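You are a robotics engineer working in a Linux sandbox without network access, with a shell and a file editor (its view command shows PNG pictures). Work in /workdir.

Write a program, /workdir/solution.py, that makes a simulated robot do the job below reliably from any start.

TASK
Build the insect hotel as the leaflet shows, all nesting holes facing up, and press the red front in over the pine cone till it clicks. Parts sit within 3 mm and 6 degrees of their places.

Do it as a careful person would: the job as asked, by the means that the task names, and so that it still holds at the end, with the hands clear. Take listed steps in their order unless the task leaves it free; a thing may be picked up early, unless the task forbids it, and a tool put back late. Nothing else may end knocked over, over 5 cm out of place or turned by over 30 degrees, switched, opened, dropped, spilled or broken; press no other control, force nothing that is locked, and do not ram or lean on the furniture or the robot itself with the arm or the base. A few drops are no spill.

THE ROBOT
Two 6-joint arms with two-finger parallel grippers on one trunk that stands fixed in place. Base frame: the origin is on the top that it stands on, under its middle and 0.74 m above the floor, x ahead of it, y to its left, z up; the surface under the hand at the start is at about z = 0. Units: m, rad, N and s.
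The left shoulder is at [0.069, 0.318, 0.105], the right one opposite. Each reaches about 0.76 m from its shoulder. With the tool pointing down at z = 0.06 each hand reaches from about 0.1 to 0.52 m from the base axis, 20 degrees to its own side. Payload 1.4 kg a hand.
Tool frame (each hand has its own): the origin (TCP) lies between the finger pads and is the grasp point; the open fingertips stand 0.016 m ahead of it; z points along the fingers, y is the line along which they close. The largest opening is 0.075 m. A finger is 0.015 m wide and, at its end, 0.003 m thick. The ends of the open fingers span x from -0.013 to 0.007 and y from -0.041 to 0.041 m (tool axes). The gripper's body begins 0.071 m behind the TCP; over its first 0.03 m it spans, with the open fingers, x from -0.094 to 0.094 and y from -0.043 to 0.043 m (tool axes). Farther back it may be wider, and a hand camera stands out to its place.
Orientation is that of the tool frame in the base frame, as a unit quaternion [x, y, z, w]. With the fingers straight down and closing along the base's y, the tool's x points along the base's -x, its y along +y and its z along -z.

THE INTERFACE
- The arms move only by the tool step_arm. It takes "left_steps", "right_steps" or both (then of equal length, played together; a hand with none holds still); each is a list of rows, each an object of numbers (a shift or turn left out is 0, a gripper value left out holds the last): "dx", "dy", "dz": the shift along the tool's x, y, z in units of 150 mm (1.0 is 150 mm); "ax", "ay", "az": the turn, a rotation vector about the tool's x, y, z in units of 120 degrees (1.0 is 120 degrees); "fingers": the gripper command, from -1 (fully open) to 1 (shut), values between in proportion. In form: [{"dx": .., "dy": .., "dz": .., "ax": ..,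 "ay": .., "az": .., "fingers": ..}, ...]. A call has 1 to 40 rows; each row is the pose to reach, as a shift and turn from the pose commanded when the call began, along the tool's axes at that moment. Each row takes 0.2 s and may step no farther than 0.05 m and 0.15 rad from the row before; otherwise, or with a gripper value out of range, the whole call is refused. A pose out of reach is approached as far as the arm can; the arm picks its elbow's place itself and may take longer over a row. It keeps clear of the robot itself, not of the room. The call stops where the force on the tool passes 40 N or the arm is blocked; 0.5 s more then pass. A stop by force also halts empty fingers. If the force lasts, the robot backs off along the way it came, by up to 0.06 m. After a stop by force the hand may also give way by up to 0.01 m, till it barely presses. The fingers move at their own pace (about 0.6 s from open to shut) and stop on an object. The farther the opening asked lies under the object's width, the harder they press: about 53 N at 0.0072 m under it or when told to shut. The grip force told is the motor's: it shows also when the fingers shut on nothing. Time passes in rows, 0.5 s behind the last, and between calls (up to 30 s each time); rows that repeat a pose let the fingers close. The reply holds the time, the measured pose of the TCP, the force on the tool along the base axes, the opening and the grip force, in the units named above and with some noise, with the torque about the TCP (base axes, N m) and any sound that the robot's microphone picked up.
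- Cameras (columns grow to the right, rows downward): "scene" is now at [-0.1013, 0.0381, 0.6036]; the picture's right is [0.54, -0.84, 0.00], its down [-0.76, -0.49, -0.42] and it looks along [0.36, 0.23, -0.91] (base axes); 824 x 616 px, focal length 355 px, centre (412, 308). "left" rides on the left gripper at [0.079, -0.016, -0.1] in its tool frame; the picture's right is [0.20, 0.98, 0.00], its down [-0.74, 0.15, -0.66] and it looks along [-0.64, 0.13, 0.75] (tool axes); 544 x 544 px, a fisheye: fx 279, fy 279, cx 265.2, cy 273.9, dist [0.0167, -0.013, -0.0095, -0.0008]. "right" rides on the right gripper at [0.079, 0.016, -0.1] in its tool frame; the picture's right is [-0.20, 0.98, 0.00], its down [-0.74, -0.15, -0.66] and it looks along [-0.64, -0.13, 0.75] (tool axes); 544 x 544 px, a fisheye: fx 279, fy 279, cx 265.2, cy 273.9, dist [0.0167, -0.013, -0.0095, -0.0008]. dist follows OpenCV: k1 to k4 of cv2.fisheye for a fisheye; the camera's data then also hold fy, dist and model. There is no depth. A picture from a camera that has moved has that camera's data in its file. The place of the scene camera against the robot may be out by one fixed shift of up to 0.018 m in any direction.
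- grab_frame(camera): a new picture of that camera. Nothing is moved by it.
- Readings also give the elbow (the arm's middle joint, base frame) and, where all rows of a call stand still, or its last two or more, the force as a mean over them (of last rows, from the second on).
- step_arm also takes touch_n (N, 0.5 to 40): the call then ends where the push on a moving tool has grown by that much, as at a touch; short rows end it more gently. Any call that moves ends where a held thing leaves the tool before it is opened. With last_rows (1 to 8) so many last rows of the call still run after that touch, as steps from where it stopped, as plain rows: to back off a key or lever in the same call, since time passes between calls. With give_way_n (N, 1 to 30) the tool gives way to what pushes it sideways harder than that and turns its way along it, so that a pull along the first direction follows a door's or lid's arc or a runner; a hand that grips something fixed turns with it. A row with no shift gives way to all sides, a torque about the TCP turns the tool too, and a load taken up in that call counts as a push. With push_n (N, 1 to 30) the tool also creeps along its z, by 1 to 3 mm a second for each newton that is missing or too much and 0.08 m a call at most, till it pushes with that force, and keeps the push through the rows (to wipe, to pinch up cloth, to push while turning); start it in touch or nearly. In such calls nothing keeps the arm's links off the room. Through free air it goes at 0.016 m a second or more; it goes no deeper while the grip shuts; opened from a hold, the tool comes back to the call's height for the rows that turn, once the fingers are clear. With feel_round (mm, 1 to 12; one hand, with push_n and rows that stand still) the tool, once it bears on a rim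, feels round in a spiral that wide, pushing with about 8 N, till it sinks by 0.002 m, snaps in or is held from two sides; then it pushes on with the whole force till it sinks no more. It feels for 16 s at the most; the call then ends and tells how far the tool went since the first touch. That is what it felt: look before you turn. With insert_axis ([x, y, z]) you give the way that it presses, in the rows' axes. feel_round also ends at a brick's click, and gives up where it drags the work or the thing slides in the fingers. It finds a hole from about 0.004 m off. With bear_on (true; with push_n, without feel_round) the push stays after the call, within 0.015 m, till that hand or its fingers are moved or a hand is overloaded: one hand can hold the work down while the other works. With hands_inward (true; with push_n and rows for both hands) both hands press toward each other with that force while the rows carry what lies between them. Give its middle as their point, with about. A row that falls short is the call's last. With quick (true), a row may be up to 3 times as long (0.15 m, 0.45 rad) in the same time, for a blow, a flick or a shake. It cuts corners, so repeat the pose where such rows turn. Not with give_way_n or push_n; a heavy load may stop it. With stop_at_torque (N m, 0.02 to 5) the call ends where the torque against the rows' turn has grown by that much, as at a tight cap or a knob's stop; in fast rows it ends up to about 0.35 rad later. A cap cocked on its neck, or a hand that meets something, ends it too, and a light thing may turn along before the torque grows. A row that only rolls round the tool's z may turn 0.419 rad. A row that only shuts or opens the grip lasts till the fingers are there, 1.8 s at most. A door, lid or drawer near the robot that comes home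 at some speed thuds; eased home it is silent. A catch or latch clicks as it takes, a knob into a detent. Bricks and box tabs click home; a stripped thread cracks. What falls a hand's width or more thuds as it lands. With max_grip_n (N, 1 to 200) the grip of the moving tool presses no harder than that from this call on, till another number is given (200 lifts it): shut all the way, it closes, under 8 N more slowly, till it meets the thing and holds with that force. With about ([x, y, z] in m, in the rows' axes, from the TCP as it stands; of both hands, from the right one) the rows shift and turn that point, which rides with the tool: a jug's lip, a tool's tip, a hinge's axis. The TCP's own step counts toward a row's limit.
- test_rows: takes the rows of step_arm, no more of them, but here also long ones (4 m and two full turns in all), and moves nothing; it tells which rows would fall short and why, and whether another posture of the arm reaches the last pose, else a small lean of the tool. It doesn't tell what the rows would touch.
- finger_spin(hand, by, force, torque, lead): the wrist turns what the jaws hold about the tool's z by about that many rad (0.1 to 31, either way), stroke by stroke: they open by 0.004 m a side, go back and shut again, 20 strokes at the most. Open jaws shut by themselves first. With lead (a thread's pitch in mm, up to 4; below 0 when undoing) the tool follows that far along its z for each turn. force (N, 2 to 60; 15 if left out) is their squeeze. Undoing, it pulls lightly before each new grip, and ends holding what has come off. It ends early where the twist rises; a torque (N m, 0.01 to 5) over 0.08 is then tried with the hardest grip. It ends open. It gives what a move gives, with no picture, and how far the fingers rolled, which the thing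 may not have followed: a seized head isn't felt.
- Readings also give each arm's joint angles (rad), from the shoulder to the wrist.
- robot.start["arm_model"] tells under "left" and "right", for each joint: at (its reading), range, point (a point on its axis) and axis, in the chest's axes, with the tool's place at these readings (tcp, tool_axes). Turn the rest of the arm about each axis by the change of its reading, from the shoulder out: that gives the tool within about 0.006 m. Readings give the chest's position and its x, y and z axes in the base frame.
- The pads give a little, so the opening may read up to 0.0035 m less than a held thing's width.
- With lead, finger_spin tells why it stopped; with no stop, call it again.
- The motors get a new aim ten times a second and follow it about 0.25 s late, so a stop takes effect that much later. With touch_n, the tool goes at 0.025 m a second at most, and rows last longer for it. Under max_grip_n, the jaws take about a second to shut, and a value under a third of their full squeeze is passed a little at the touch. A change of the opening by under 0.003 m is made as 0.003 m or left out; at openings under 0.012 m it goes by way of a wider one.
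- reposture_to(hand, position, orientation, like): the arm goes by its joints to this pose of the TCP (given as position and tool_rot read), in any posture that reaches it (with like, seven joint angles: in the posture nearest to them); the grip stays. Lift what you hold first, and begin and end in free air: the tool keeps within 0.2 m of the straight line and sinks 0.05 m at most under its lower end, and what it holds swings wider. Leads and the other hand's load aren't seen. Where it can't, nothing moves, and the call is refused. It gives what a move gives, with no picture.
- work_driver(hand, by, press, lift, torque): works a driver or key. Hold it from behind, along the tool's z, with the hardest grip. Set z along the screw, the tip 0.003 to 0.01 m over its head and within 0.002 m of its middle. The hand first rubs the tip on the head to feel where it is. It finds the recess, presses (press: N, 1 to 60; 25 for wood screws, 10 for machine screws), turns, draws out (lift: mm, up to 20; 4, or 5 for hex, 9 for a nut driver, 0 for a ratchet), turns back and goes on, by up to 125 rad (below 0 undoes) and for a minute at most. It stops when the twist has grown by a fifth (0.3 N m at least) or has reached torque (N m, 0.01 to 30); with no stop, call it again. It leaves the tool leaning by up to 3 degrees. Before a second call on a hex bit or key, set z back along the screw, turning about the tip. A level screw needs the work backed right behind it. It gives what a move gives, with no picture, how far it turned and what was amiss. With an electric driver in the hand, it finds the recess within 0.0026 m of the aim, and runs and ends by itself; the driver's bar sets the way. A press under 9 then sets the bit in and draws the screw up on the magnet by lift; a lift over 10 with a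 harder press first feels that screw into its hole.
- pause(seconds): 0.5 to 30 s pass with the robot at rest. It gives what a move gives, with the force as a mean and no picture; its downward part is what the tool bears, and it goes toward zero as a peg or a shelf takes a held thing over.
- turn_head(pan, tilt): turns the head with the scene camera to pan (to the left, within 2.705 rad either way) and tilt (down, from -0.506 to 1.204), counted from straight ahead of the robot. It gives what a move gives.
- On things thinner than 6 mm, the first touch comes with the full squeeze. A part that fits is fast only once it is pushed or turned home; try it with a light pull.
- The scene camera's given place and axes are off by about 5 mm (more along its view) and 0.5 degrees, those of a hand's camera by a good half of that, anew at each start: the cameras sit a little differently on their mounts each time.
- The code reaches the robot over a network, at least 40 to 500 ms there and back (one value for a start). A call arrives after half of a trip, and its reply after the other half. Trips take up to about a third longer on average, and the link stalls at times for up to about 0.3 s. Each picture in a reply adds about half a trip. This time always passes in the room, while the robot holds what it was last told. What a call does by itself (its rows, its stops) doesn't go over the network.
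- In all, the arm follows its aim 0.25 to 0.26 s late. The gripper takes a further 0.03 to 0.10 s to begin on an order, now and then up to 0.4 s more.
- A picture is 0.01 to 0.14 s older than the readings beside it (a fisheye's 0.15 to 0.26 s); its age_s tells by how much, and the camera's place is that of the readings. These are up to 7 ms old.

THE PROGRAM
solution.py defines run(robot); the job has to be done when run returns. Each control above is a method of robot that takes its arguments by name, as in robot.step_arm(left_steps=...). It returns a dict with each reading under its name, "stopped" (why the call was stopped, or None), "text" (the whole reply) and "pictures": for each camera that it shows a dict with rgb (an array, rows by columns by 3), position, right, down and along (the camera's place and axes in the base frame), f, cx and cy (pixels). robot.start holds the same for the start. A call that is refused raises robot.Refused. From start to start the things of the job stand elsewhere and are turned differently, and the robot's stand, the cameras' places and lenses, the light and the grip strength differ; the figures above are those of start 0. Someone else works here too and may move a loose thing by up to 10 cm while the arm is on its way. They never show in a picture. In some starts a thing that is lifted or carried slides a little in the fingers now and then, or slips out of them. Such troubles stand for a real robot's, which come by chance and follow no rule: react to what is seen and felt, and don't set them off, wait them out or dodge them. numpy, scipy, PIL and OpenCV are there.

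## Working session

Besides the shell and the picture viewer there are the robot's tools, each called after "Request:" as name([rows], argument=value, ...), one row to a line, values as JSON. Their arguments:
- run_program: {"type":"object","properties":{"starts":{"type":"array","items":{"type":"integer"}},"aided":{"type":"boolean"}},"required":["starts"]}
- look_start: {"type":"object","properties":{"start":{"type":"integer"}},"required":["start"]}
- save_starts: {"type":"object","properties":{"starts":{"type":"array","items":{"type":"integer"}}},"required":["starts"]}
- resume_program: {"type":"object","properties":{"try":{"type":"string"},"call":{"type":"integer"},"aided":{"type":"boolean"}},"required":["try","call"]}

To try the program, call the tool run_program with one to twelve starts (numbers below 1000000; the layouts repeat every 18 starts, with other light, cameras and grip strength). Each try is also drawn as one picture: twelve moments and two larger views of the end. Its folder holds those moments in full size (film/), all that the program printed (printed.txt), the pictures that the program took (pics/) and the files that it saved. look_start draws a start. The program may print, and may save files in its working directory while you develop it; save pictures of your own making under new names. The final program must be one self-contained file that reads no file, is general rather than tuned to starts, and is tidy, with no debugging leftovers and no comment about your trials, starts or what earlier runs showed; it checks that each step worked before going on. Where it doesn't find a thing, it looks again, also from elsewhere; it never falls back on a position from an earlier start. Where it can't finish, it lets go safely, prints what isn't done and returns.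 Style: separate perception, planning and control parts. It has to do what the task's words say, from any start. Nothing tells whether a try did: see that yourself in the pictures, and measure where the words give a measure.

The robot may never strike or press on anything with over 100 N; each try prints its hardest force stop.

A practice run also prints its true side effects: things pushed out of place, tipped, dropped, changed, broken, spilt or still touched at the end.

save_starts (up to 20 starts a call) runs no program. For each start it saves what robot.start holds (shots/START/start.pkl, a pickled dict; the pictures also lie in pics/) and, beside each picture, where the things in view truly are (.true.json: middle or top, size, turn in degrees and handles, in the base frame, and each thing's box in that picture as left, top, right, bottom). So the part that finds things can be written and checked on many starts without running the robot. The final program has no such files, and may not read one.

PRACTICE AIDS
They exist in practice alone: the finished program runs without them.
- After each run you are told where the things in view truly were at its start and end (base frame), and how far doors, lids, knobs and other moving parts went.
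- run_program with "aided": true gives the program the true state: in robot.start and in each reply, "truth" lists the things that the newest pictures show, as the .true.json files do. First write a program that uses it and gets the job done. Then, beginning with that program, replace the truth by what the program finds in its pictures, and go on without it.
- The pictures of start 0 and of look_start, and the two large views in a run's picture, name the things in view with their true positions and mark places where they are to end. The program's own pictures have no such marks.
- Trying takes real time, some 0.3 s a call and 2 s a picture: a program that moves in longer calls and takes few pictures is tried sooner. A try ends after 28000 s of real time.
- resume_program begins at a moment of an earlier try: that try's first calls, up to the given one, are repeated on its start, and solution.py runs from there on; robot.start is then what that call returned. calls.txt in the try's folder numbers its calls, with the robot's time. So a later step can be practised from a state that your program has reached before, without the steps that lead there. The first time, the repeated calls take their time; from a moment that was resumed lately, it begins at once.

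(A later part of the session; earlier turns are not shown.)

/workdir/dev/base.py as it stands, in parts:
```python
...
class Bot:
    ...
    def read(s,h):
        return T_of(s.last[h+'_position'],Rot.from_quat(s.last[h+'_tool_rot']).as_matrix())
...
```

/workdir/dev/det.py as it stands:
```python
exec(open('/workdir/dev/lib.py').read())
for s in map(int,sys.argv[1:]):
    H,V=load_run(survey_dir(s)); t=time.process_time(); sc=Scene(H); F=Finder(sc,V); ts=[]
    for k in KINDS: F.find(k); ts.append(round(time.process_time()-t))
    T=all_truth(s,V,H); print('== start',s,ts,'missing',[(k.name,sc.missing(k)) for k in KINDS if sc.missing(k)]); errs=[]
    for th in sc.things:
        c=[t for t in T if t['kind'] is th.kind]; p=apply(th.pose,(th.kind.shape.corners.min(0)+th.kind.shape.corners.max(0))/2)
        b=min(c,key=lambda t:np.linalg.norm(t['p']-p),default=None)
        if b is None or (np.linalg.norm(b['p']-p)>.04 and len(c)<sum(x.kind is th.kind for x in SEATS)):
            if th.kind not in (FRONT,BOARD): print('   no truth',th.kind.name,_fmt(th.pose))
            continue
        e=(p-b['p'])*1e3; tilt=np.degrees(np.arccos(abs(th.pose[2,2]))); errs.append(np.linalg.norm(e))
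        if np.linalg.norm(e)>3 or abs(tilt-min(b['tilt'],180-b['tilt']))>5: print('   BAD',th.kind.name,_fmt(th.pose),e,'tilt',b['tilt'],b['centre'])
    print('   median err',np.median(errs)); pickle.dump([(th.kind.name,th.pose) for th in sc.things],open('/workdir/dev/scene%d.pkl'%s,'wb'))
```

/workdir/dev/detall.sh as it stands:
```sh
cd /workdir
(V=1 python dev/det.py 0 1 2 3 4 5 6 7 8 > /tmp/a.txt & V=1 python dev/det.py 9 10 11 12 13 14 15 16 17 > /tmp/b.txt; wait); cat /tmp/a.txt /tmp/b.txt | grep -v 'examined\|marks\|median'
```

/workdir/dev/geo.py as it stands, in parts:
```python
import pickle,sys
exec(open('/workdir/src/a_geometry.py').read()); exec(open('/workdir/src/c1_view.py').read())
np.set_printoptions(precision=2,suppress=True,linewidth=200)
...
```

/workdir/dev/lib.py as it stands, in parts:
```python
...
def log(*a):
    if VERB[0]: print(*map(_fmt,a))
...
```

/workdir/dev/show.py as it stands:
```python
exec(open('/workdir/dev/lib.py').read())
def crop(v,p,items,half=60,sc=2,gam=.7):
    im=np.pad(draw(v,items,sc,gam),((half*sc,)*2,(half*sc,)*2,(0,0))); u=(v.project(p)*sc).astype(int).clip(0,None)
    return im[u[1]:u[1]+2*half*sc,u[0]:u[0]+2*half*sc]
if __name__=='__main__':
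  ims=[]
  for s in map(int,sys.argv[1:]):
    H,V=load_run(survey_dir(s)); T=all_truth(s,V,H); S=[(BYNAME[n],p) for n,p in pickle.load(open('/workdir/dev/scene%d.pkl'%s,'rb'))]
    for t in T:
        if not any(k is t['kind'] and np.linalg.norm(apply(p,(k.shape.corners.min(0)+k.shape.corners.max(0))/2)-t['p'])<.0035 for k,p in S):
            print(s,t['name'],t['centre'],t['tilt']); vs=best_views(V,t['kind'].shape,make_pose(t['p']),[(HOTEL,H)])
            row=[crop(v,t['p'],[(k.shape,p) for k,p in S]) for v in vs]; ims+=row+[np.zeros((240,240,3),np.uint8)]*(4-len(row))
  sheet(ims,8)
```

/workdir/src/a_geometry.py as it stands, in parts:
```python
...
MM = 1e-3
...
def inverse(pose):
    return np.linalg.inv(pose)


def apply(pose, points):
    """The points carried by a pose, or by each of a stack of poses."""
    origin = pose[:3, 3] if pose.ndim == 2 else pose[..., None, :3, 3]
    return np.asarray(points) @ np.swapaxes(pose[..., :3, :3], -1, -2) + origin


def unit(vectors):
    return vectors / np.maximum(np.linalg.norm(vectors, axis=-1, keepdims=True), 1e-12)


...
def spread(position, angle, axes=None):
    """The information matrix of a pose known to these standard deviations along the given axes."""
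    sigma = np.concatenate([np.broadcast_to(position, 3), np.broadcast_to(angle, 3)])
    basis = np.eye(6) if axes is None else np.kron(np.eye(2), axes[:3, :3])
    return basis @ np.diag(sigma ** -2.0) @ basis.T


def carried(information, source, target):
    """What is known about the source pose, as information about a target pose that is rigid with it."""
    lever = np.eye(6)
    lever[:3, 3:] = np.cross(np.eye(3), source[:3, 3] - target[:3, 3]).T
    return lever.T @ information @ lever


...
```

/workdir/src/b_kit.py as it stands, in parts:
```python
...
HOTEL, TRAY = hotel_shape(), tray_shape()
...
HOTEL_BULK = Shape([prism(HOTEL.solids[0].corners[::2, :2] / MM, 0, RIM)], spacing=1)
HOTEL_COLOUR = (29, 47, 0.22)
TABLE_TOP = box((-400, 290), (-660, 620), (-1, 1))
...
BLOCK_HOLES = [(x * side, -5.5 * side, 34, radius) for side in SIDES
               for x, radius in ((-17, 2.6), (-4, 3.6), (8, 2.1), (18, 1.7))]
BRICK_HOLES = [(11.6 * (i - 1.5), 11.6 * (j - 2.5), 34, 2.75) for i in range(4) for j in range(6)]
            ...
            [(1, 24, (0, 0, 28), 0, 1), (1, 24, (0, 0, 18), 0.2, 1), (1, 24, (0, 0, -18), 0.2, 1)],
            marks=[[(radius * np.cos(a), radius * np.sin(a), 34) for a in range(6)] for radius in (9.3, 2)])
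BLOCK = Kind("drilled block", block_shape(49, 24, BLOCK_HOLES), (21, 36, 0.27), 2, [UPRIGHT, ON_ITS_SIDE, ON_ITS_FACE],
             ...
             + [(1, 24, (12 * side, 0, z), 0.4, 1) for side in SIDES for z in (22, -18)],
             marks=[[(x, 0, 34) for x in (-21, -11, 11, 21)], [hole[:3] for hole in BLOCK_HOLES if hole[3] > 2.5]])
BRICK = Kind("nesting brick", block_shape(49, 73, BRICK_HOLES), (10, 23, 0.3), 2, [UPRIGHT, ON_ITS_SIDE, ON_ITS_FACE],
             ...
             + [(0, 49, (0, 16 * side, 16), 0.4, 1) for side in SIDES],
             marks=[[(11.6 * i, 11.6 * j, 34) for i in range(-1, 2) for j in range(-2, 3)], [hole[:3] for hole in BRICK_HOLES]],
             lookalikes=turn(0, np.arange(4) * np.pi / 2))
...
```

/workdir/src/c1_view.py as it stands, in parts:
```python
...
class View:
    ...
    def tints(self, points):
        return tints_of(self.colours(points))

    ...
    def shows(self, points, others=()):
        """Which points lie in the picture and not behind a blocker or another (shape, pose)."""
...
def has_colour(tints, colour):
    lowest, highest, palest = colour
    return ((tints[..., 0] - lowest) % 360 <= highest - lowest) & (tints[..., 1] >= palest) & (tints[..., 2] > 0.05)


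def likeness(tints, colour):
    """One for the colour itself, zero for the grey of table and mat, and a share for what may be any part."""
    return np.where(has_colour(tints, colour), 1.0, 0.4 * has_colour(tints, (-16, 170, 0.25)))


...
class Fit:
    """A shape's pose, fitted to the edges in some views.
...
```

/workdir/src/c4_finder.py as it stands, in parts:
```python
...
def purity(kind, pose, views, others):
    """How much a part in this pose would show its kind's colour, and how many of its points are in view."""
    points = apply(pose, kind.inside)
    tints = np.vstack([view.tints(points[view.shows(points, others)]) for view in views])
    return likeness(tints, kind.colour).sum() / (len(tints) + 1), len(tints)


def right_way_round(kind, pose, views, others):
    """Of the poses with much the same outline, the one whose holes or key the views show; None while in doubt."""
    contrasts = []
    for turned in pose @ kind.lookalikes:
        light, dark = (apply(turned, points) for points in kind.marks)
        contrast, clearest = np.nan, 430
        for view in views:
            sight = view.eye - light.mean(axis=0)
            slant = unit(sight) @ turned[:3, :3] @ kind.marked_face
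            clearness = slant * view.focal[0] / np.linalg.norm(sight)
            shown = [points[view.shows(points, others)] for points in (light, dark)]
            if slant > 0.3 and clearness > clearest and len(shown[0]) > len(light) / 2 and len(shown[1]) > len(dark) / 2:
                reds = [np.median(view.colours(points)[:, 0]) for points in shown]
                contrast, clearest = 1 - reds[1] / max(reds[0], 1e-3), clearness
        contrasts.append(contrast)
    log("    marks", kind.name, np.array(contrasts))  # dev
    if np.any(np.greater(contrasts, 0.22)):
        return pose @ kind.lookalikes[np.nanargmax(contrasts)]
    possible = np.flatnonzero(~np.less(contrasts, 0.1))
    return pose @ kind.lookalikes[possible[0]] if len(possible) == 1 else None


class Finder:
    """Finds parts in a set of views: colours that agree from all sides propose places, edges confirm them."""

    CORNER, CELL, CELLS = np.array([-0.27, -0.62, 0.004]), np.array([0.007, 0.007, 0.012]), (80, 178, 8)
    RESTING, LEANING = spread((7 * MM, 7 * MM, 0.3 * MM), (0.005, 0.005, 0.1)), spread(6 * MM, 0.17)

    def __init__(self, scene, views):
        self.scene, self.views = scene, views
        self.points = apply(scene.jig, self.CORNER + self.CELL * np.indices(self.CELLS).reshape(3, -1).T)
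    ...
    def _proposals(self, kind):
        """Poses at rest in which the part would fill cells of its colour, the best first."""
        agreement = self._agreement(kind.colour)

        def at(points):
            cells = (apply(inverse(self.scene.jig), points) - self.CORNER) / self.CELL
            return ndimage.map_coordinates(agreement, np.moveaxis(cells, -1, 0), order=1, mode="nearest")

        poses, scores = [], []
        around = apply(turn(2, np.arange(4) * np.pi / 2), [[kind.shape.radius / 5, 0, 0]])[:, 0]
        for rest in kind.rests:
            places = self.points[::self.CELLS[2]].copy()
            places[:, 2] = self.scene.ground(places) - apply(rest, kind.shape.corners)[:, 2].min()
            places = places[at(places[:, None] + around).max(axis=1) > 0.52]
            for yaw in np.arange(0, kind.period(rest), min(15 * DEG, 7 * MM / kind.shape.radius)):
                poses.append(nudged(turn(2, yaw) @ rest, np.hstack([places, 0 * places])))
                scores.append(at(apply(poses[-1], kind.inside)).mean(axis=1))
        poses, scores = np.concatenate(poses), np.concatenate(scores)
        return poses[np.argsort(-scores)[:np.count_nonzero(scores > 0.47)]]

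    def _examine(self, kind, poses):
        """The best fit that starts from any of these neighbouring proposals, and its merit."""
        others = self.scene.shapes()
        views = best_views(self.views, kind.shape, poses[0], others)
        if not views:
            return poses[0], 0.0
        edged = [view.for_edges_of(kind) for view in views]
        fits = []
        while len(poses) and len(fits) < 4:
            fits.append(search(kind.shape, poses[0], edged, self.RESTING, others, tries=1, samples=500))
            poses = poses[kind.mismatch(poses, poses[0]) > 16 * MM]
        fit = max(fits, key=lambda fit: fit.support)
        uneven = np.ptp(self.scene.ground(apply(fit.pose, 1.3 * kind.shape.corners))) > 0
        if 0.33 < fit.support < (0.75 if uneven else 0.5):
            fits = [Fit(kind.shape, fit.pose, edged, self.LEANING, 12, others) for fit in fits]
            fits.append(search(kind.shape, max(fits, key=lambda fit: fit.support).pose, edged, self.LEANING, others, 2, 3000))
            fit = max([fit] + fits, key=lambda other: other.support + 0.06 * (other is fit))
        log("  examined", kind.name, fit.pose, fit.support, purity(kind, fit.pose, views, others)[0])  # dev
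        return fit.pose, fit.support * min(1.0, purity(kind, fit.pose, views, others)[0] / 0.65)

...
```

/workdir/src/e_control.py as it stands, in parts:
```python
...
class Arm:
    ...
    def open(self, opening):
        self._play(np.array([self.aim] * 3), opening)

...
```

```bash
cd /workdir; cat > dev/sec.sh <<'E'
cat /tmp/a.txt /tmp/b.txt | awk -v s=$1 '/^== start/{ if ($3==s) {printf "%s", buf; exit}; buf=""; next} {buf=buf $0 "\n"}' | grep "$2"
E
bash dev/sec.sh 0 'tube\|block' | grep -v 'marks bamboo'; echo; bash dev/sec.sh 4 'board\|block' | head -14; echo; bash dev/sec.sh 12 board; echo; bash dev/sec.sh 15 block | head; cat /tmp/a.txt /tmp/b.txt | grep marks | awk '{printf "%s%s ", ($3!=l?"\n"$3:""), $4 " " $5 $6 $7; l=$3}' | sort | awk '{printf "%s%s", ($1!=l?"\n"$1:""), substr($0,index($0,"[")); l=substr($1,1,index($1,"[")-1); }' | tr -d '\n' | sed 's/tube//2g;s/block//2g;s/brick//2g;s/board//2g' | fold -w 220; python dev/show.py 0 4 7 12 15
```

```text
  examined bamboo tube <367.9 721.7 11.9 yaw90.3 lean0.8,89.2 LYING> 0.704 0.929
  examined bamboo tube <247.4 446.5 46.1 yaw6.1 lean-0.1,-0.1> 0.687 0.878
  examined bamboo tube <153.8 567.6 46.6 yaw0.8 lean-0.1,-0.1> 0.729 0.764
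  examined bamboo tube <114.5 469.0 34.7 yaw-5.2 lean0.0,0.1> 0.741 0.76
  examined bamboo tube <94.6 602.2 34.3 yaw28.2 lean0.3,-0.1> 0.76 0.827
  examined bamboo tube <247.6 506.1 46.6 yaw7.3 lean-0.2,0.0> 0.619 0.773
  examined bamboo tube <138.6 391.3 34.1 yaw29.2 lean-0.1,0.0> 0.708 0.643
  examined bamboo tube <248.6 448.6 45.8 yaw0.1 lean-0.1,0.1> 0.632 0
  examined drilled block <129.2 180.5 34.2 yaw65.5 lean-0.4,0.3> 0.8 0.979
    marks drilled block [0.94 nan]
  examined drilled block <102.1 52.6 34.1 yaw97.6 lean0.1,0.1> 0.684 0.952
    marks drilled block [0.92 nan]
  examined drilled block <195.6 -3.8 45.4 yaw179.8 lean-0.0,0.2> 0.594 0.968
  examined drilled block <234.2 484.3 36.5 yaw-122.7 lean30.9,59.1 LYING> 0.268 0.875
  examined drilled block <253.7 482.4 39.7 yaw10.7 lean0.3,88.6 LYING> 0.568 0.744
  examined drilled block <220.6 551.1 36.6 yaw112.6 lean-15.7,74.3 LYING> 0.24 0.857
  examined drilled block <213.4 552.1 36.7 yaw2.0 lean4.7,85.3 LYING> 0.233 0.845
  examined drilled block <249.1 462.9 56.2 yaw90.7 lean-12.1,-2.8> 0.423 0.712
  examined drilled block <217.2 574.1 46.1 yaw102.2 lean0.0,-0.1> 0.19 0.856
  examined drilled block <250.6 528.8 36.6 yaw-158.9 lean19.9,70.1 LYING> 0.247 0.851
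  examined drilled block <224.2 600.3 37.9 yaw-77.8 lean-89.2,0.7 LYING> 0.258 0.784
  examined drilled block <179.4 494.5 36.0 yaw-175.7 lean-0.6,89.4 LYING> 0.316 0.713
  examined drilled block <254.8 579.2 37.1 yaw-153.6 lean-2.9,87.1 LYING> 0.238 0.73
  examined drilled block <252.6 551.4 46.0 yaw111.4 lean0.1,0.1> 0.224 0.685
    marks drilled block [-0.10 nan]

  examined roof board <389.1 -172.5 51.7 yaw-0.5 lean-0.0,0.2> 0.677 0.877
    marks roof board [nan 0.25]
  examined roof board <387.7 -237.4 51.5 yaw-0.1 lean-0.7,0.1> 0.69 0.905
    marks roof board [0.73 nan]
  examined drilled block <157.8 -111.3 33.5 yaw-167.0 lean-0.5,0.1> 0.863 0.983
    marks drilled block [0.92 nan]
  examined drilled block <246.7 -116.5 45.9 yaw79.5 lean-0.6,0.2> 0.818 0.932
    marks drilled block [0.71 nan]
  examined drilled block <167.4 59.8 34.2 yaw16.2 lean0.2,-0.5> 0.288 0.881
  examined drilled block <176.6 62.5 34.6 yaw17.0 lean0.1,-0.6> 0.314 0.893
  examined drilled block <175.6 87.0 33.7 yaw55.2 lean-0.1,0.0> 0.207 0.496
  examined drilled block <239.6 370.2 46.1 yaw1.3 lean-0.4,-0.2> 0.216 0.817
  examined drilled block <258.4 369.0 36.9 yaw-89.1 lean1.6,88.4 LYING> 0.321 0.8
  examined drilled block <258.6 369.0 36.8 yaw-98.6 lean2.0,88.0 LYING> 0.299 0.781

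  examined roof board <406.2 -219.9 51.9 yaw-0.1 lean0.0,-0.0> 0.428 0.857
  examined roof board <406.7 -155.3 51.8 yaw-0.3 lean-0.2,0.4> 0.528 0.851
  examined roof board <406.2 -219.9 52.0 yaw-0.1 lean0.0,-0.0> 0.425 0.857
  examined roof board <406.0 -220.0 51.5 yaw-0.1 lean-0.3,-0.1> 0.463 0.857
  examined roof board <405.2 -218.9 52.1 yaw179.7 lean0.2,-0.4> 0.38 0.892
  examined roof board <407.7 -216.8 55.6 yaw-0.9 lean0.1,1.6> 0.448 0.872
  examined roof board <442.9 -213.6 50.9 yaw1.3 lean-0.0,0.1> 0.295 0.766
  examined roof board <397.9 -186.2 51.8 yaw-30.7 lean-0.0,0.0> 0.229 0.682
  examined roof board <379.6 -157.0 51.8 yaw55.0 lean0.2,0.2> 0.3 0.567
  examined roof board <407.0 -160.4 51.6 yaw-171.5 lean-0.6,-0.1> 0.254 0.749
  examined roof board <343.4 -156.6 51.3 yaw86.6 lean-0.4,-0.6> 0.233 0.539
  examined roof board <367.2 -220.3 51.9 yaw0.9 lean0.1,-0.1> 0.267 0.686
    marks roof board [nan -0.24]

  examined drilled block <156.0 -84.2 34.0 yaw142.0 lean-0.3,0.2> 0.778 0.991
    marks drilled block [0.95 nan]
  examined drilled block <263.9 -204.4 45.5 yaw125.6 lean-0.2,-0.0> 0.71 0.974
    marks drilled block [0.92 nan]
  examined drilled block <173.4 -229.5 34.2 yaw116.2 lean-0.2,-0.1> 0.28 0.92
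  examined drilled block <374.8 -157.9 36.6 yaw63.3 lean-84.8,5.2 LYING> 0.254 0.633
  examined drilled block <235.2 301.5 46.3 yaw2.3 lean0.2,0.2> 0.381 0.721
  examined drilled block <223.1 288.0 46.2 yaw90.9 lean0.2,0.0> 0.341 0.803
  examined drilled block <235.5 300.7 46.2 yaw-179.8 lean0.1,0.0> 0.358 0.75
  examined drilled block <173.3 -229.7 34.3 yaw121.3 lean0.0,-0.2> 0.278 0.905
block[0.62[0.62 nan] [0.97 nan] [0.92 nan] [0.75[0.75 nan] [0.80 nan] [nan -0.09] [0.77[0.77 nan] [0.91 nan] [0.95 nan] [0.78[0.78 nan] [0.17 nan] [0.92 nan] [0.83[0.83 nan] [0.93 nan] [0.03 nan] [0.85[0.85 nan] [0.88 na
n] [0.92 nan] [0.87[0.87 nan] [0.97 nan] [0.93 nan] [0.89[0.89 nan] [0.86 nan] [0.92 nan] [0.90[0.90 nan] [0.68 nan] [0.93 nan] [0.91[0.91 nan] [0.98 nan] [0.93 nan] [0.92[0.92 nan] [0.71 nan] [0.92[0.92 nan] [0.93 nan] 
[0.89 nan] [0.93[0.93 nan] [0.82 nan] [0.90 nan] [0.94[0.94 nan] [0.92 nan] [-0.10 nan] [0.95[0.95 nan] [0.76 nan] [0.92 nan] [0.95[0.95 nan] [0.92 nan] [0.98[0.98 nan] [0.84 nan] [0.85 nan] [0.98[0.98 nan] [0.89 nan] [0
.90 nan] board[0.58[0.58 0.07] [nan nan] [0.72[0.72 -0.04] [nan -0.02] [0.72[0.72 0.04] [nan -0.17] [0.73[0.73 -0.14] [nan nan] [0.75[0.75 -0.10] [nan -0.23] [nan[nan -0.07] [nan 0.37] [nan[nan -0.08] [0.79 nan] [nan[nan
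 -0.16] [nan nan] [nan[nan -0.24] [nan[nan -0.26] [0.76 -1.22] [nan[nan -0.28] [nan nan] [nan[nan -0.33] [0.76 -0.24] [nan[nan 0.00] [0.76 nan] [nan[nan 0.09] [0.75 nan] [nan[nan 0.25] [0.73 nan] [nan[nan 0.31] [nan nan]
 [nan[nan 0.42] [0.74 nan] [nan[nan 0.47] [0.74 nan] brick[-0.06[-0.06 nannannan] [-0.25[-0.25 -0.01nannan] [0.53[0.53 -0.02nan-0.02] [0.54[0.54 -0.02nan0.00] [0.64[0.64 0.00nan0.00] [0.64[0.64 nannan0.01] [0.65[0.65 nan
nan-0.00] [0.69[0.69 0.00nannan] [0.72[0.72 0.01nannan] [0.76[0.76 nannan-0.00] [0.76[0.76 nannannan] [0.78[0.78 nannan0.01] [0.79[0.79 nannan0.05] [0.86[0.86 -0.00nannan] [0.87[0.87 0.00nannan] [0.87[0.87 0.16nannan] [0
.88[0.88 0.03nan0.01] [nan[nan -0.010.01nan] tube[0.56[0.56 nan] [nan 0.26] [0.76 nan] [0.87 nan] [0.89 nan] [0.86 nan] [0.93 nan] [0.96 nan] [0.67[0.67 nan] [0.55 nan] [0.91 nan] [0.82 nan] [0.91 nan] [0.54 nan] [0.90 n
an] [0.79 nan] [0.73[0.73 nan] [0.92 nan] [0.67 nan] [0.69 nan] [0.87 nan] [0.82 nan] [0.96 nan] [0.95 nan] [0.86[0.86 nan] [0.75 nan] [0.64 nan] [0.87 nan] [0.60 nan] [0.69 nan] [nan nan] [0.91 nan] [0.88[0.88 nan] [0.7
6 nan] [0.93 nan] [0.91 nan] [0.61 nan] [0.89 nan] [0.94 nan] [0.61 nan] [0.89[0.89 nan] [0.93 nan] [0.85 nan] [0.82 nan] [0.85 nan] [0.58 nan] [0.91 nan] [0.94 nan] [nan[nan 0.00] [0.77 nan] [nan 0.35] [0.81 nan] [0.89 
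nan] [0.92 nan] [0.97 nan] [nan[nan 0.01] [nan 0.38] [nan nan] [0.87 nan] [0.86 nan] [nan nan] [0.88 nan] [0.92 nan] [nan[nan 0.05] [0.89 nan] [0.86 nan] [0.92 nan] [0.93 nan] [0.95 nan] [0.94 nan] [nan[nan 0.10] [0.68 n
an] [0.93 nan] [0.81 nan] [0.74 nan] [0.87 nan] [0.91 nan] [0.96 nan] [nan[nan 0.23] [nan 0.55] [0.64 nan] [0.90 nan] [0.86 nan] [0.87 nan] [0.90 nan] [nan 0.22] [nan[nan 0.24] [nan 0.04] [0.89 nan] [0.89 nan] [0.97 nan]
 [0.79 nan] [0.84 nan] [0.96 nan] [nan[nan 0.31] [0.12 nan] [0.63 nan] [0.93 nan] [0.91 nan] [0.87 nan] [0.68 nan] [0.77 nan] [nan[nan 0.35] [nan 0.15] [0.83 nan] [0.53 nan] [0.92 nan] [0.91 nan] [0.97 nan] [nan 0.10] [n
an[nan 0.47] [0.85 nan] [0.87 nan] [0.79 nan] [0.88 nan] [0.92 nan] [0.78 nan] [0.71 nan] [nan[nan 0.55] [nan 0.21] [0.67 nan] [0.89 nan] [0.88 nan] [0.87 nan] [0.86 nan] [0.87 nan] [nan[nan nan] [0.66 nan] [0.87 nan] [0
.82 nan] [0.80 nan] [0.81 nan] [0.51 nan] [0.93 nan] [nan[nan nan] [0.88 nan] [0.92 nan] [0.91 nan] [0.84 nan] [0.91 nan] [0.85 nan] [0.89 nan] 0 bamboo tube [0.3, 0.649, 0.046] 0
0 drilled block [0.202, -0.01, 0.046] 0
4 drilled block [0.18, 0.062, 0.039] 16
4 roof board [0.4, -0.174, 0.052] 0
7 bamboo tube [0.245, 0.57, 0.046] 0
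15 drilled block [0.179, -0.215, 0.039] 25
```

View /workdir/view/a.png

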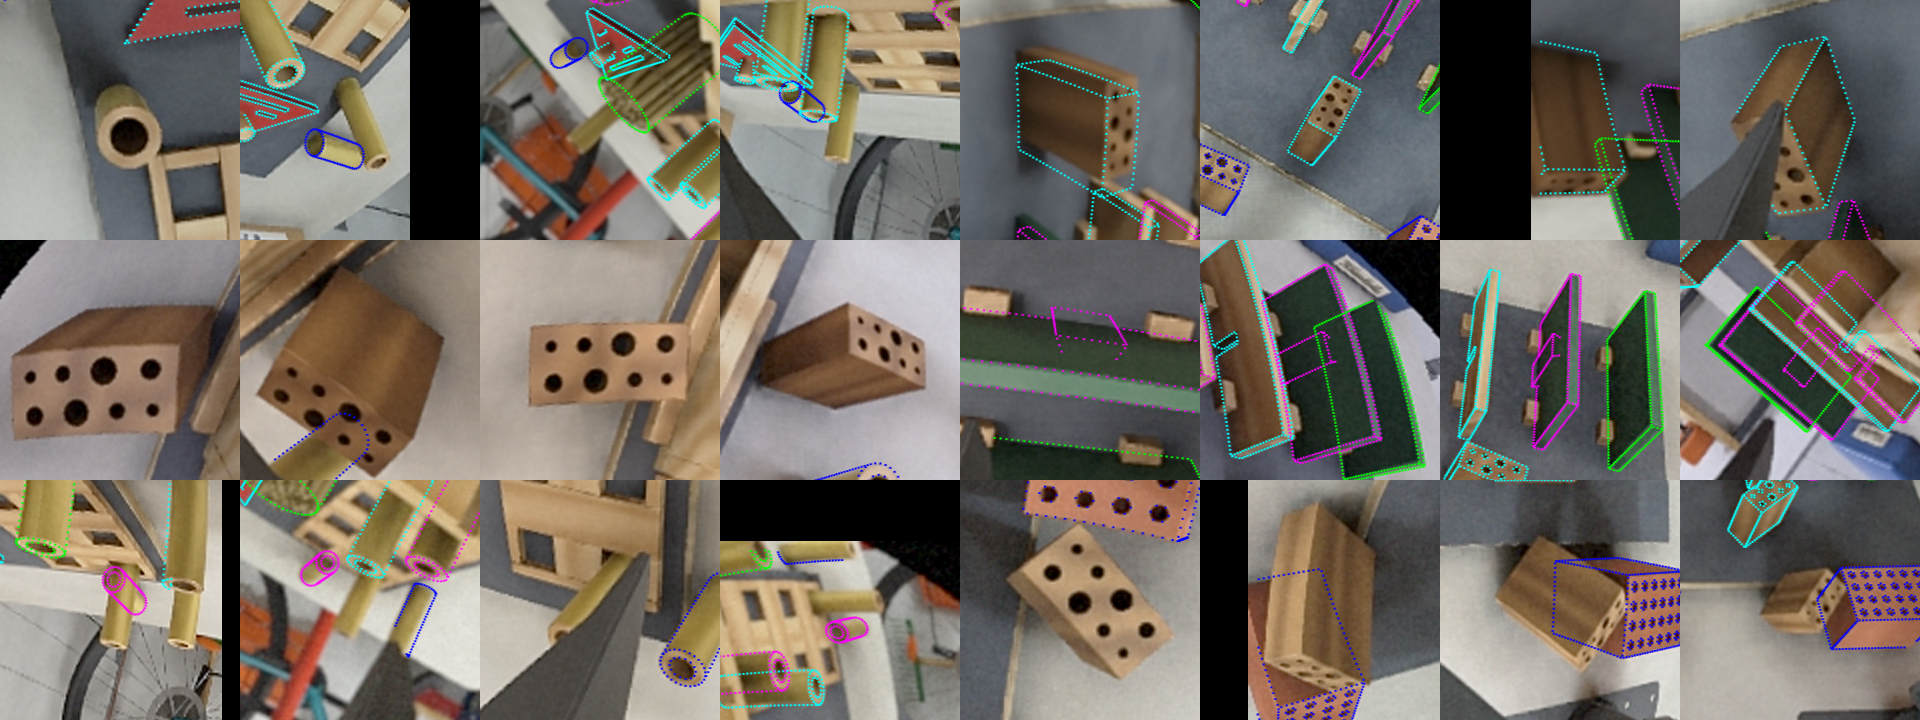

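```bash
cd /workdir; python - <<'E'
p='/workdir/src/c4_finder.py'; s=open(p).read()
a=s.index('def right_way_round'); b=s.index('class Finder')
s=s[:a]+'''def shows_marks(kind, pose, views, others):
    """Whether the holes or the key are where this pose has them: from 1 (surely) over 0 (unseen) to -1."""
    votes = []
    for view in views:
        sight = apply(inverse(pose), view.eye) - kind.marks[0].mean(axis=0)
        slant = unit(sight) @ kind.marked_face
        clearness = slant * view.focal[0] / np.linalg.norm(sight)
        if slant > 0.3 and clearness > 430 and view.shows(apply(pose, kind.marks[0]), others).mean() > 0.6:
            votes.append((clearness, view))
    verdict = 0.0
    for clearness, view in sorted(votes, key=lambda vote: -vote[0])[:3]:
        fit = Fit(kind.shape, pose, [view], spread(3 * MM, 0.02), 6, others)
        marks, beside = (view.tints(points[view.shows(points, others)]) for points in (apply(fit.pose, m) for m in kind.marks))
        beside = beside[has_colour(beside, ANY_PART)]
        if fit.support > 0.45 and len(marks) and len(beside):
            darker = 1 - np.median(marks[:, 2]) / np.median(beside[:, 2])
            foreign = np.mean(has_colour(marks, ANY_PART) & ~has_colour(marks, kind.colour))
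            log("    marks", kind.name, pose, clearness, darker, foreign, np.median(marks[:, 0]), np.median(beside[:, 0]))  # dev
            verdict += clearness / 800 * (1 if darker > 0.4 or foreign > 0.75 else -1 if darker < 0.22 and foreign < 0.35 else 0)
    return np.clip(verdict, -1, 1)


def right_way_round(kind, pose, views, others):
    """Of the poses with much the same outline, the one that has the holes or the key in the right place, or None."""
    poses = pose @ kind.lookalikes
    verdicts = np.array([shows_marks(kind, turned, views, others) for turned in poses])
    for possible in (verdicts > 0.5, verdicts > -0.5):
        if possible.sum() == 1:
            return poses[possible][0]
    return None


'''+s[b:]
s=s.replace("if 0.33 < fit.support < (0.75 if uneven else 0.5):","if fit.support < 0.75 if uneven else 0.35 < fit.support < 0.5:")
s=s.replace('purity(kind, fit.pose, views, others)[0])  # dev','purity(kind, fit.pose, views, others)[0], has_colour(np.vstack([v.tints(apply(fit.pose, kind.inside))[v.shows(apply(fit.pose, kind.inside), others)] for v in self.views]), ANY_PART).mean())  # dev')
s=s.replace("> 0.52]","> 0.47]").replace("scores > 0.47","scores > 0.42")
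open(p,'w').write(s)
p='/workdir/src/c1_view.py'; s=open(p).read()
s=s.replace("(-16, 170, 0.25)","ANY_PART"); open(p,'w').write(s)
p='/workdir/src/b_kit.py'; s=open(p).read()
s=s.replace("HOTEL_COLOUR = (29, 47, 0.22)","HOTEL_COLOUR, ANY_PART = (29, 47, 0.22), (-16, 170, 0.2)")
s=s.replace("for radius in (9.3, 2)","for radius in (2, 9.3)")
s=s.replace("marks=[[(x, 0, 34) for x in (-21, -11, 11, 21)], [hole[:3] for hole in BLOCK_HOLES if hole[3] > 2.5]]","marks=[[hole[:3] for hole in BLOCK_HOLES if hole[3] > 2.5], [(x, 0, 34) for x in (-21, -11, 11, 21)]]")
s=s.replace("marks=[[(11.6 * i, 11.6 * j, 34) for i in range(-1, 2) for j in range(-2, 3)], [hole[:3] for hole in BRICK_HOLES]]","marks=[[hole[:3] for hole in BRICK_HOLES], [(11.6 * i, 11.6 * j, 34) for i in range(-1, 2) for j in range(-2, 3)]]")
open(p,'w').write(s)
p='/workdir/dev/det.py'; s=open(p).read()
s=s.replace("t=time.process_time();","repose(H,V); t=time.process_time();")
open(p,'w').write(s)
open('/workdir/dev/lib.py','a').write('''def repose(H,V):
    for v in V[17:]:
        f=Fit(TRAY,H,[v],carried(spread(2*MM,.006),v.pose,H),12,[(HOTEL,H)]); log('    marks tray',f.support,f.count)
        if f.support>.4: v.pose=H@inverse(f.pose)@v.pose
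''')
E
bash dev/detall.sh 2>&1 | grep -v Warn | grep -v 'ret ='
cat > dev/t.py <<'E'
import numpy as np,re
L=open('/tmp/a.txt').readlines()+open('/tmp/b.txt').readlines()
print('tray',np.sort([float(l.split()[2]) for l in L if 'marks tray' in l])[:30])
for k in ('tube','board','block','brick'):
    R=[(l.split('>')[1].split(),'LYING' in l) for l in L if 'marks' in l and k in l]
    R=[np.array(r,float) for r,ly in R if ly or k!='tube']; R=np.array(R)
    if k in('block','brick'): print(k,np.sort(R[:,1]).round(2)[::4]); continue
    print(k,' | '.join('%d %.2f %.1f %d %d'%tuple(r) for r in R[np.argsort(R[:,3])]))
for k in ('front','board','brick','long','short','bundle','tube','block','cone'):
    R=np.array([l.split('>')[1].split() for l in L if 'examined' in l and k in l],float); R=R[R[:,1]>.2]
    print(k,'n>.65:',(R[:,0]>.65).sum(),'min solid',np.sort(R[R[:,0]>.65,2])[:4],' | '.join('%.2f %.2f %.2f'%tuple(r) for r in R[np.argsort(R[:,0])] if .42<r[0]<.65))
E
python dev/t.py
```

```text
  log("  examined", kind.name, fit.pose, fit.support, purity(kind, fit.pose, views, others)[0], has_colour(np.vstack([v.tints(apply(fit.pose, kind.inside))[v.shows(apply(fit.pose, kind.inside), others)] for v in self.views]), ANY_PART).mean())  # dev
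  log("  examined", kind.name, fit.pose, fit.support, purity(kind, fit.pose, views, others)[0], has_colour(np.vstack([v.tints(apply(fit.pose, kind.inside))[v.shows(apply(fit.pose, kind.inside), others)] for v in self.views]), ANY_PART).mean())  # dev
== start 0 [3, 7, 8, 9, 10, 11, 15, 17, 22] missing [('bamboo tube', 1)]
== start 1 [2, 4, 5, 6, 7, 8, 12, 14, 15] missing []
== start 2 [3, 4, 5, 7, 8, 8, 12, 14, 15] missing []
   BAD pine cone <453.3 195.7 30.4 yaw0.8 lean0.7,-0.1> [ 1.47  0.83 -2.57] tilt 0 [0.458, 0.195, 0.033]
== start 3 [2, 4, 5, 6, 7, 8, 12, 14, 15] missing []
== start 4 [2, 4, 5, 6, 7, 8, 12, 14, 15] missing []
== start 5 [2, 4, 5, 6, 7, 8, 13, 15, 16] missing []
   BAD nesting brick <232.5 -443.9 22.6 yaw72.6 lean-10.6,79.4 LYING> [-2.14 -0.88 -2.39] tilt 90 [0.243, -0.44, 0.025]
== start 6 [3, 4, 5, 7, 8, 8, 12, 15, 19] missing []
== start 7 [2, 4, 5, 7, 8, 13, 18, 20, 24] missing [('bamboo tube', 1)]
== start 8 [2, 4, 5, 6, 7, 8, 12, 15, 20] missing []
== start 9 [2, 4, 5, 7, 8, 12, 16, 18, 22] missing []
== start 10 [3, 8, 9, 10, 11, 12, 17, 19, 20] missing []
   BAD pine cone <477.5 63.1 30.3 yaw-4.8 lean20.7,-5.7> [ 0.35  0.18 -2.7 ] tilt 0 [0.468, 0.055, 0.033]
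== start 11 [3, 4, 5, 6, 7, 11, 16, 18, 22] missing []
== start 12 [2, 5, 6, 7, 8, 9, 13, 15, 17] missing []
== start 13 [2, 4, 4, 6, 7, 8, 12, 14, 18] missing []
== start 14 [2, 4, 5, 6, 7, 11, 15, 18, 22] missing []
== start 15 [2, 5, 6, 8, 9, 10, 14, 19, 20] missing []
   BAD pine cone <447.0 188.9 30.1 yaw-0.2 lean-0.6,0.1> [ 1.1  -0.03 -2.88] tilt 0 [0.458, 0.195, 0.033]
== start 16 [2, 4, 5, 7, 8, 9, 13, 15, 19] missing []
== start 17 [2, 4, 5, 7, 8, 9, 13, 15, 17] missing []
tray [0.317 0.372 0.388 0.402 0.407 0.427 0.427 0.434 0.437 0.438 0.439 0.445
 0.449 0.454 0.456 0.456 0.459 0.475 0.477 0.481 0.483 0.489 0.49  0.491
 0.492 0.497 0.499 0.501 0.503 0.503]
tube 479 0.52 1.0 33 42 | 481 0.24 1.0 35 37 | 460 0.26 1.0 36 39 | 449 0.42 1.0 36 36 | 481 0.56 0.8 36 40 | 480 0.02 0.8 36 37 | 511 0.03 1.0 36 37 | 564 0.30 1.0 37 38 | 579 0.56 1.0 37 42 | 431 0.35 0.7 37 42 | 452 0.22 0.8 37 36 | 447 0.14 1.0 37 41 | 457 0.26 0.7 38 37 | 459 0.16 1.0 38 38 | 823 0.53 0.8 38 42 | 497 0.10 0.7 38 40 | 499 0.26 0.3 39 40 | 498 0.12 0.0 39 37 | 453 0.55 0.2 41 42 | 499 0.17 0.0 41 40 | 446 0.22 0.2 41 42 | 480 0.14 0.0 42 42 | 438 0.39 0.0 42 43 | 499 0.24 0.0 43 41 | 434 0.22 0.0 43 43 | 466 0.01 0.0 44 43 | 466 0.08 0.0 44 44 | 443 0.24 0.0 44 45 | 450 0.09 0.0 44 44 | 437 0.31 0.3 44 43 | 576 0.06 0.0 45 46 | 498 0.17 0.3 45 45 | 469 0.07 0.0 45 44 | 499 0.05 0.0 46 46 | 458 0.09 0.0 46 47 | 434 0.10 0.0 46 45 | 483 0.03 0.0 48 48
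board 592 -0.74 1.0 30 131 | 482 -1.60 1.0 31 125 | 473 -1.27 1.0 31 132 | 623 -0.41 1.0 32 128 | 602 -0.56 1.0 32 121 | 488 0.06 0.7 32 33 | 519 -0.93 1.0 32 137 | 471 -1.40 1.0 32 137 | 469 -1.34 1.0 32 131 | 479 -1.27 1.0 32 132 | 486 -1.62 1.0 32 134 | 479 -0.81 1.0 32 144 | 476 -1.25 1.0 32 130 | 529 -1.74 1.0 32 133 | 434 -1.94 1.0 33 133 | 493 -1.20 1.0 33 146 | 454 -1.81 1.0 33 116 | 544 -0.16 0.7 34 35 | 544 -1.04 0.7 40 70 | 486 -0.66 0.7 42 61 | 510 -0.09 0.7 43 50 | 584 -0.27 0.7 57 116 | 546 -0.11 0.7 60 112 | 492 -0.22 0.7 60 99 | 546 0.21 0.7 66 114 | 556 0.16 0.7 73 104 | 528 0.06 0.5 78 136 | 560 0.10 0.3 85 107 | 488 0.08 0.3 94 134 | 487 0.17 0.0 95 114 | 463 0.51 0.0 101 114 | 482 0.07 0.3 106 115 | 510 0.17 0.0 111 113 | 530 0.26 0.0 112 116 | 508 0.14 0.3 113 119 | 577 0.17 0.0 115 119 | 503 0.55 0.0 115 117 | 487 0.14 0.0 115 120 | 551 0.06 0.3 116 117 | 514 0.44 0.0 116 119 | 499 0.15 0.0 116 120 | 505 0.60 0.0 116 126 | 651 0.15 0.0 117 116 | 492 0.14 0.0 120 122 | 590 0.19 0.0 121 120 | 560 0.33 0.0 122 122 | 560 0.06 0.3 122 123 | 518 0.24 0.0 123 124 | 519 0.45 0.0 123 125 | 620 0.22 0.0 123 125 | 600 0.19 0.3 124 122 | 515 0.22 0.0 125 126 | 506 0.33 0.0 127 130 | 613 0.45 0.0 129 124 | 478 0.58 0.0 129 129 | 500 0.25 0.0 130 128 | 589 0.31 0.0 131 126 | 648 0.27 0.0 132 132 | 534 0.17 0.0 132 136 | 560 0.09 0.0 133 112 | 449 0.00 0.0 134 134 | 494 0.08 0.3 134 138 | 506 0.15 0.0 135 129 | 474 0.18 0.0 135 130 | 526 0.20 0.0 135 130 | 529 0.10 0.0 139 132 | 512 0.00 0.0 142 136 | 733 0.21 0.0 145 143
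block [-0.46  0.12  0.46  0.54  0.61  0.62  0.66  0.68  0.71  0.72  0.74  0.76
  0.76  0.78  0.79  0.81  0.82  0.83  0.85  0.85  0.87  0.87  0.88  0.89
  0.89  0.9   0.9   0.91  0.92  0.92  0.92  0.92  0.93  0.93  0.94  0.95
  0.96  0.98]
brick [-0.04 -0.02 -0.01 -0.    0.    0.    0.01  0.01  0.01  0.03  0.07  0.42
  0.49  0.53  0.56  0.68  0.72  0.79  0.85]
front n>.65: 12 min solid [0.992 0.993 0.996 0.997] 0.50 0.72 1.00 | 0.61 0.78 1.00 | 0.61 0.75 1.00 | 0.61 0.81 1.00 | 0.62 0.90 1.00 | 0.64 0.85 1.00
board n>.65: 27 min solid [0.75  0.883 0.926 0.928] 0.48 0.51 0.82 | 0.52 0.82 0.98 | 0.53 0.22 0.23 | 0.58 0.85 0.98 | 0.58 0.86 0.98 | 0.58 0.94 0.99 | 0.59 0.92 0.95 | 0.60 0.89 0.98 | 0.60 0.92 0.99 | 0.60 0.86 0.96 | 0.60 0.80 0.89 | 0.61 0.85 1.00 | 0.62 0.85 0.97 | 0.63 0.88 1.00 | 0.63 0.92 0.98 | 0.64 0.86 0.98 | 0.65 0.87 0.99 | 0.65 0.93 0.99
brick n>.65: 15 min solid [0.981 0.987 0.995 0.996] 0.56 0.98 0.99 | 0.62 0.98 0.99 | 0.65 0.78 0.59
long n>.65: 18 min solid [0.99  0.993 0.994 0.994] 
short n>.65: 18 min solid [0.989 0.995 0.996 0.997] 
bundle n>.65: 1 min solid [0.863] 0.55 0.93 0.98 | 0.56 0.91 1.00 | 0.58 0.99 1.00 | 0.58 0.96 0.98 | 0.60 0.98 0.99 | 0.60 0.97 1.00 | 0.61 0.94 0.97 | 0.61 0.97 1.00 | 0.62 0.92 1.00 | 0.62 0.97 1.00 | 0.62 0.91 1.00 | 0.62 0.96 1.00 | 0.63 0.98 1.00 | 0.63 0.97 1.00 | 0.63 0.97 1.00 | 0.65 0.99 1.00 | 0.65 0.99 1.00
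tube n>.65: 123 min solid [0.928 0.937 0.943 0.946] 0.53 0.76 0.95 | 0.53 0.77 0.92 | 0.56 0.86 1.00 | 0.56 0.85 0.79 | 0.57 0.80 1.00 | 0.58 0.96 1.00 | 0.60 0.96 0.99 | 0.60 0.83 1.00 | 0.61 0.76 1.00 | 0.62 0.95 0.97 | 0.63 0.79 1.00 | 0.63 0.77 1.00 | 0.63 0.73 0.99 | 0.63 0.99 1.00 | 0.64 0.83 0.98 | 0.64 0.71 0.97 | 0.64 0.97 1.00 | 0.64 0.80 1.00 | 0.64 0.85 1.00 | 0.64 0.94 1.00 | 0.65 0.73 1.00 | 0.65 0.79 1.00
block n>.65: 54 min solid [0.981 0.984 0.987 0.988] 
cone n>.65: 2 min solid [0.983 0.985] 0.47 0.54 0.58 | 0.51 0.86 0.91 | 0.51 0.92 0.64 | 0.55 0.97 0.97 | 0.55 0.98 0.98 | 0.56 0.94 0.97 | 0.57 0.98 0.98 | 0.59 0.98 0.96 | 0.59 0.98 0.98 | 0.59 0.98 0.95 | 0.60 0.99 0.98 | 0.60 0.99 0.96 | 0.60 0.98 0.98 | 0.60 0.98 0.98 | 0.62 0.98 0.99 | 0.62 0.97 0.97 | 0.62 0.98 0.99 | 0.62 0.99 0.98 | 0.63 0.98 0.96
```

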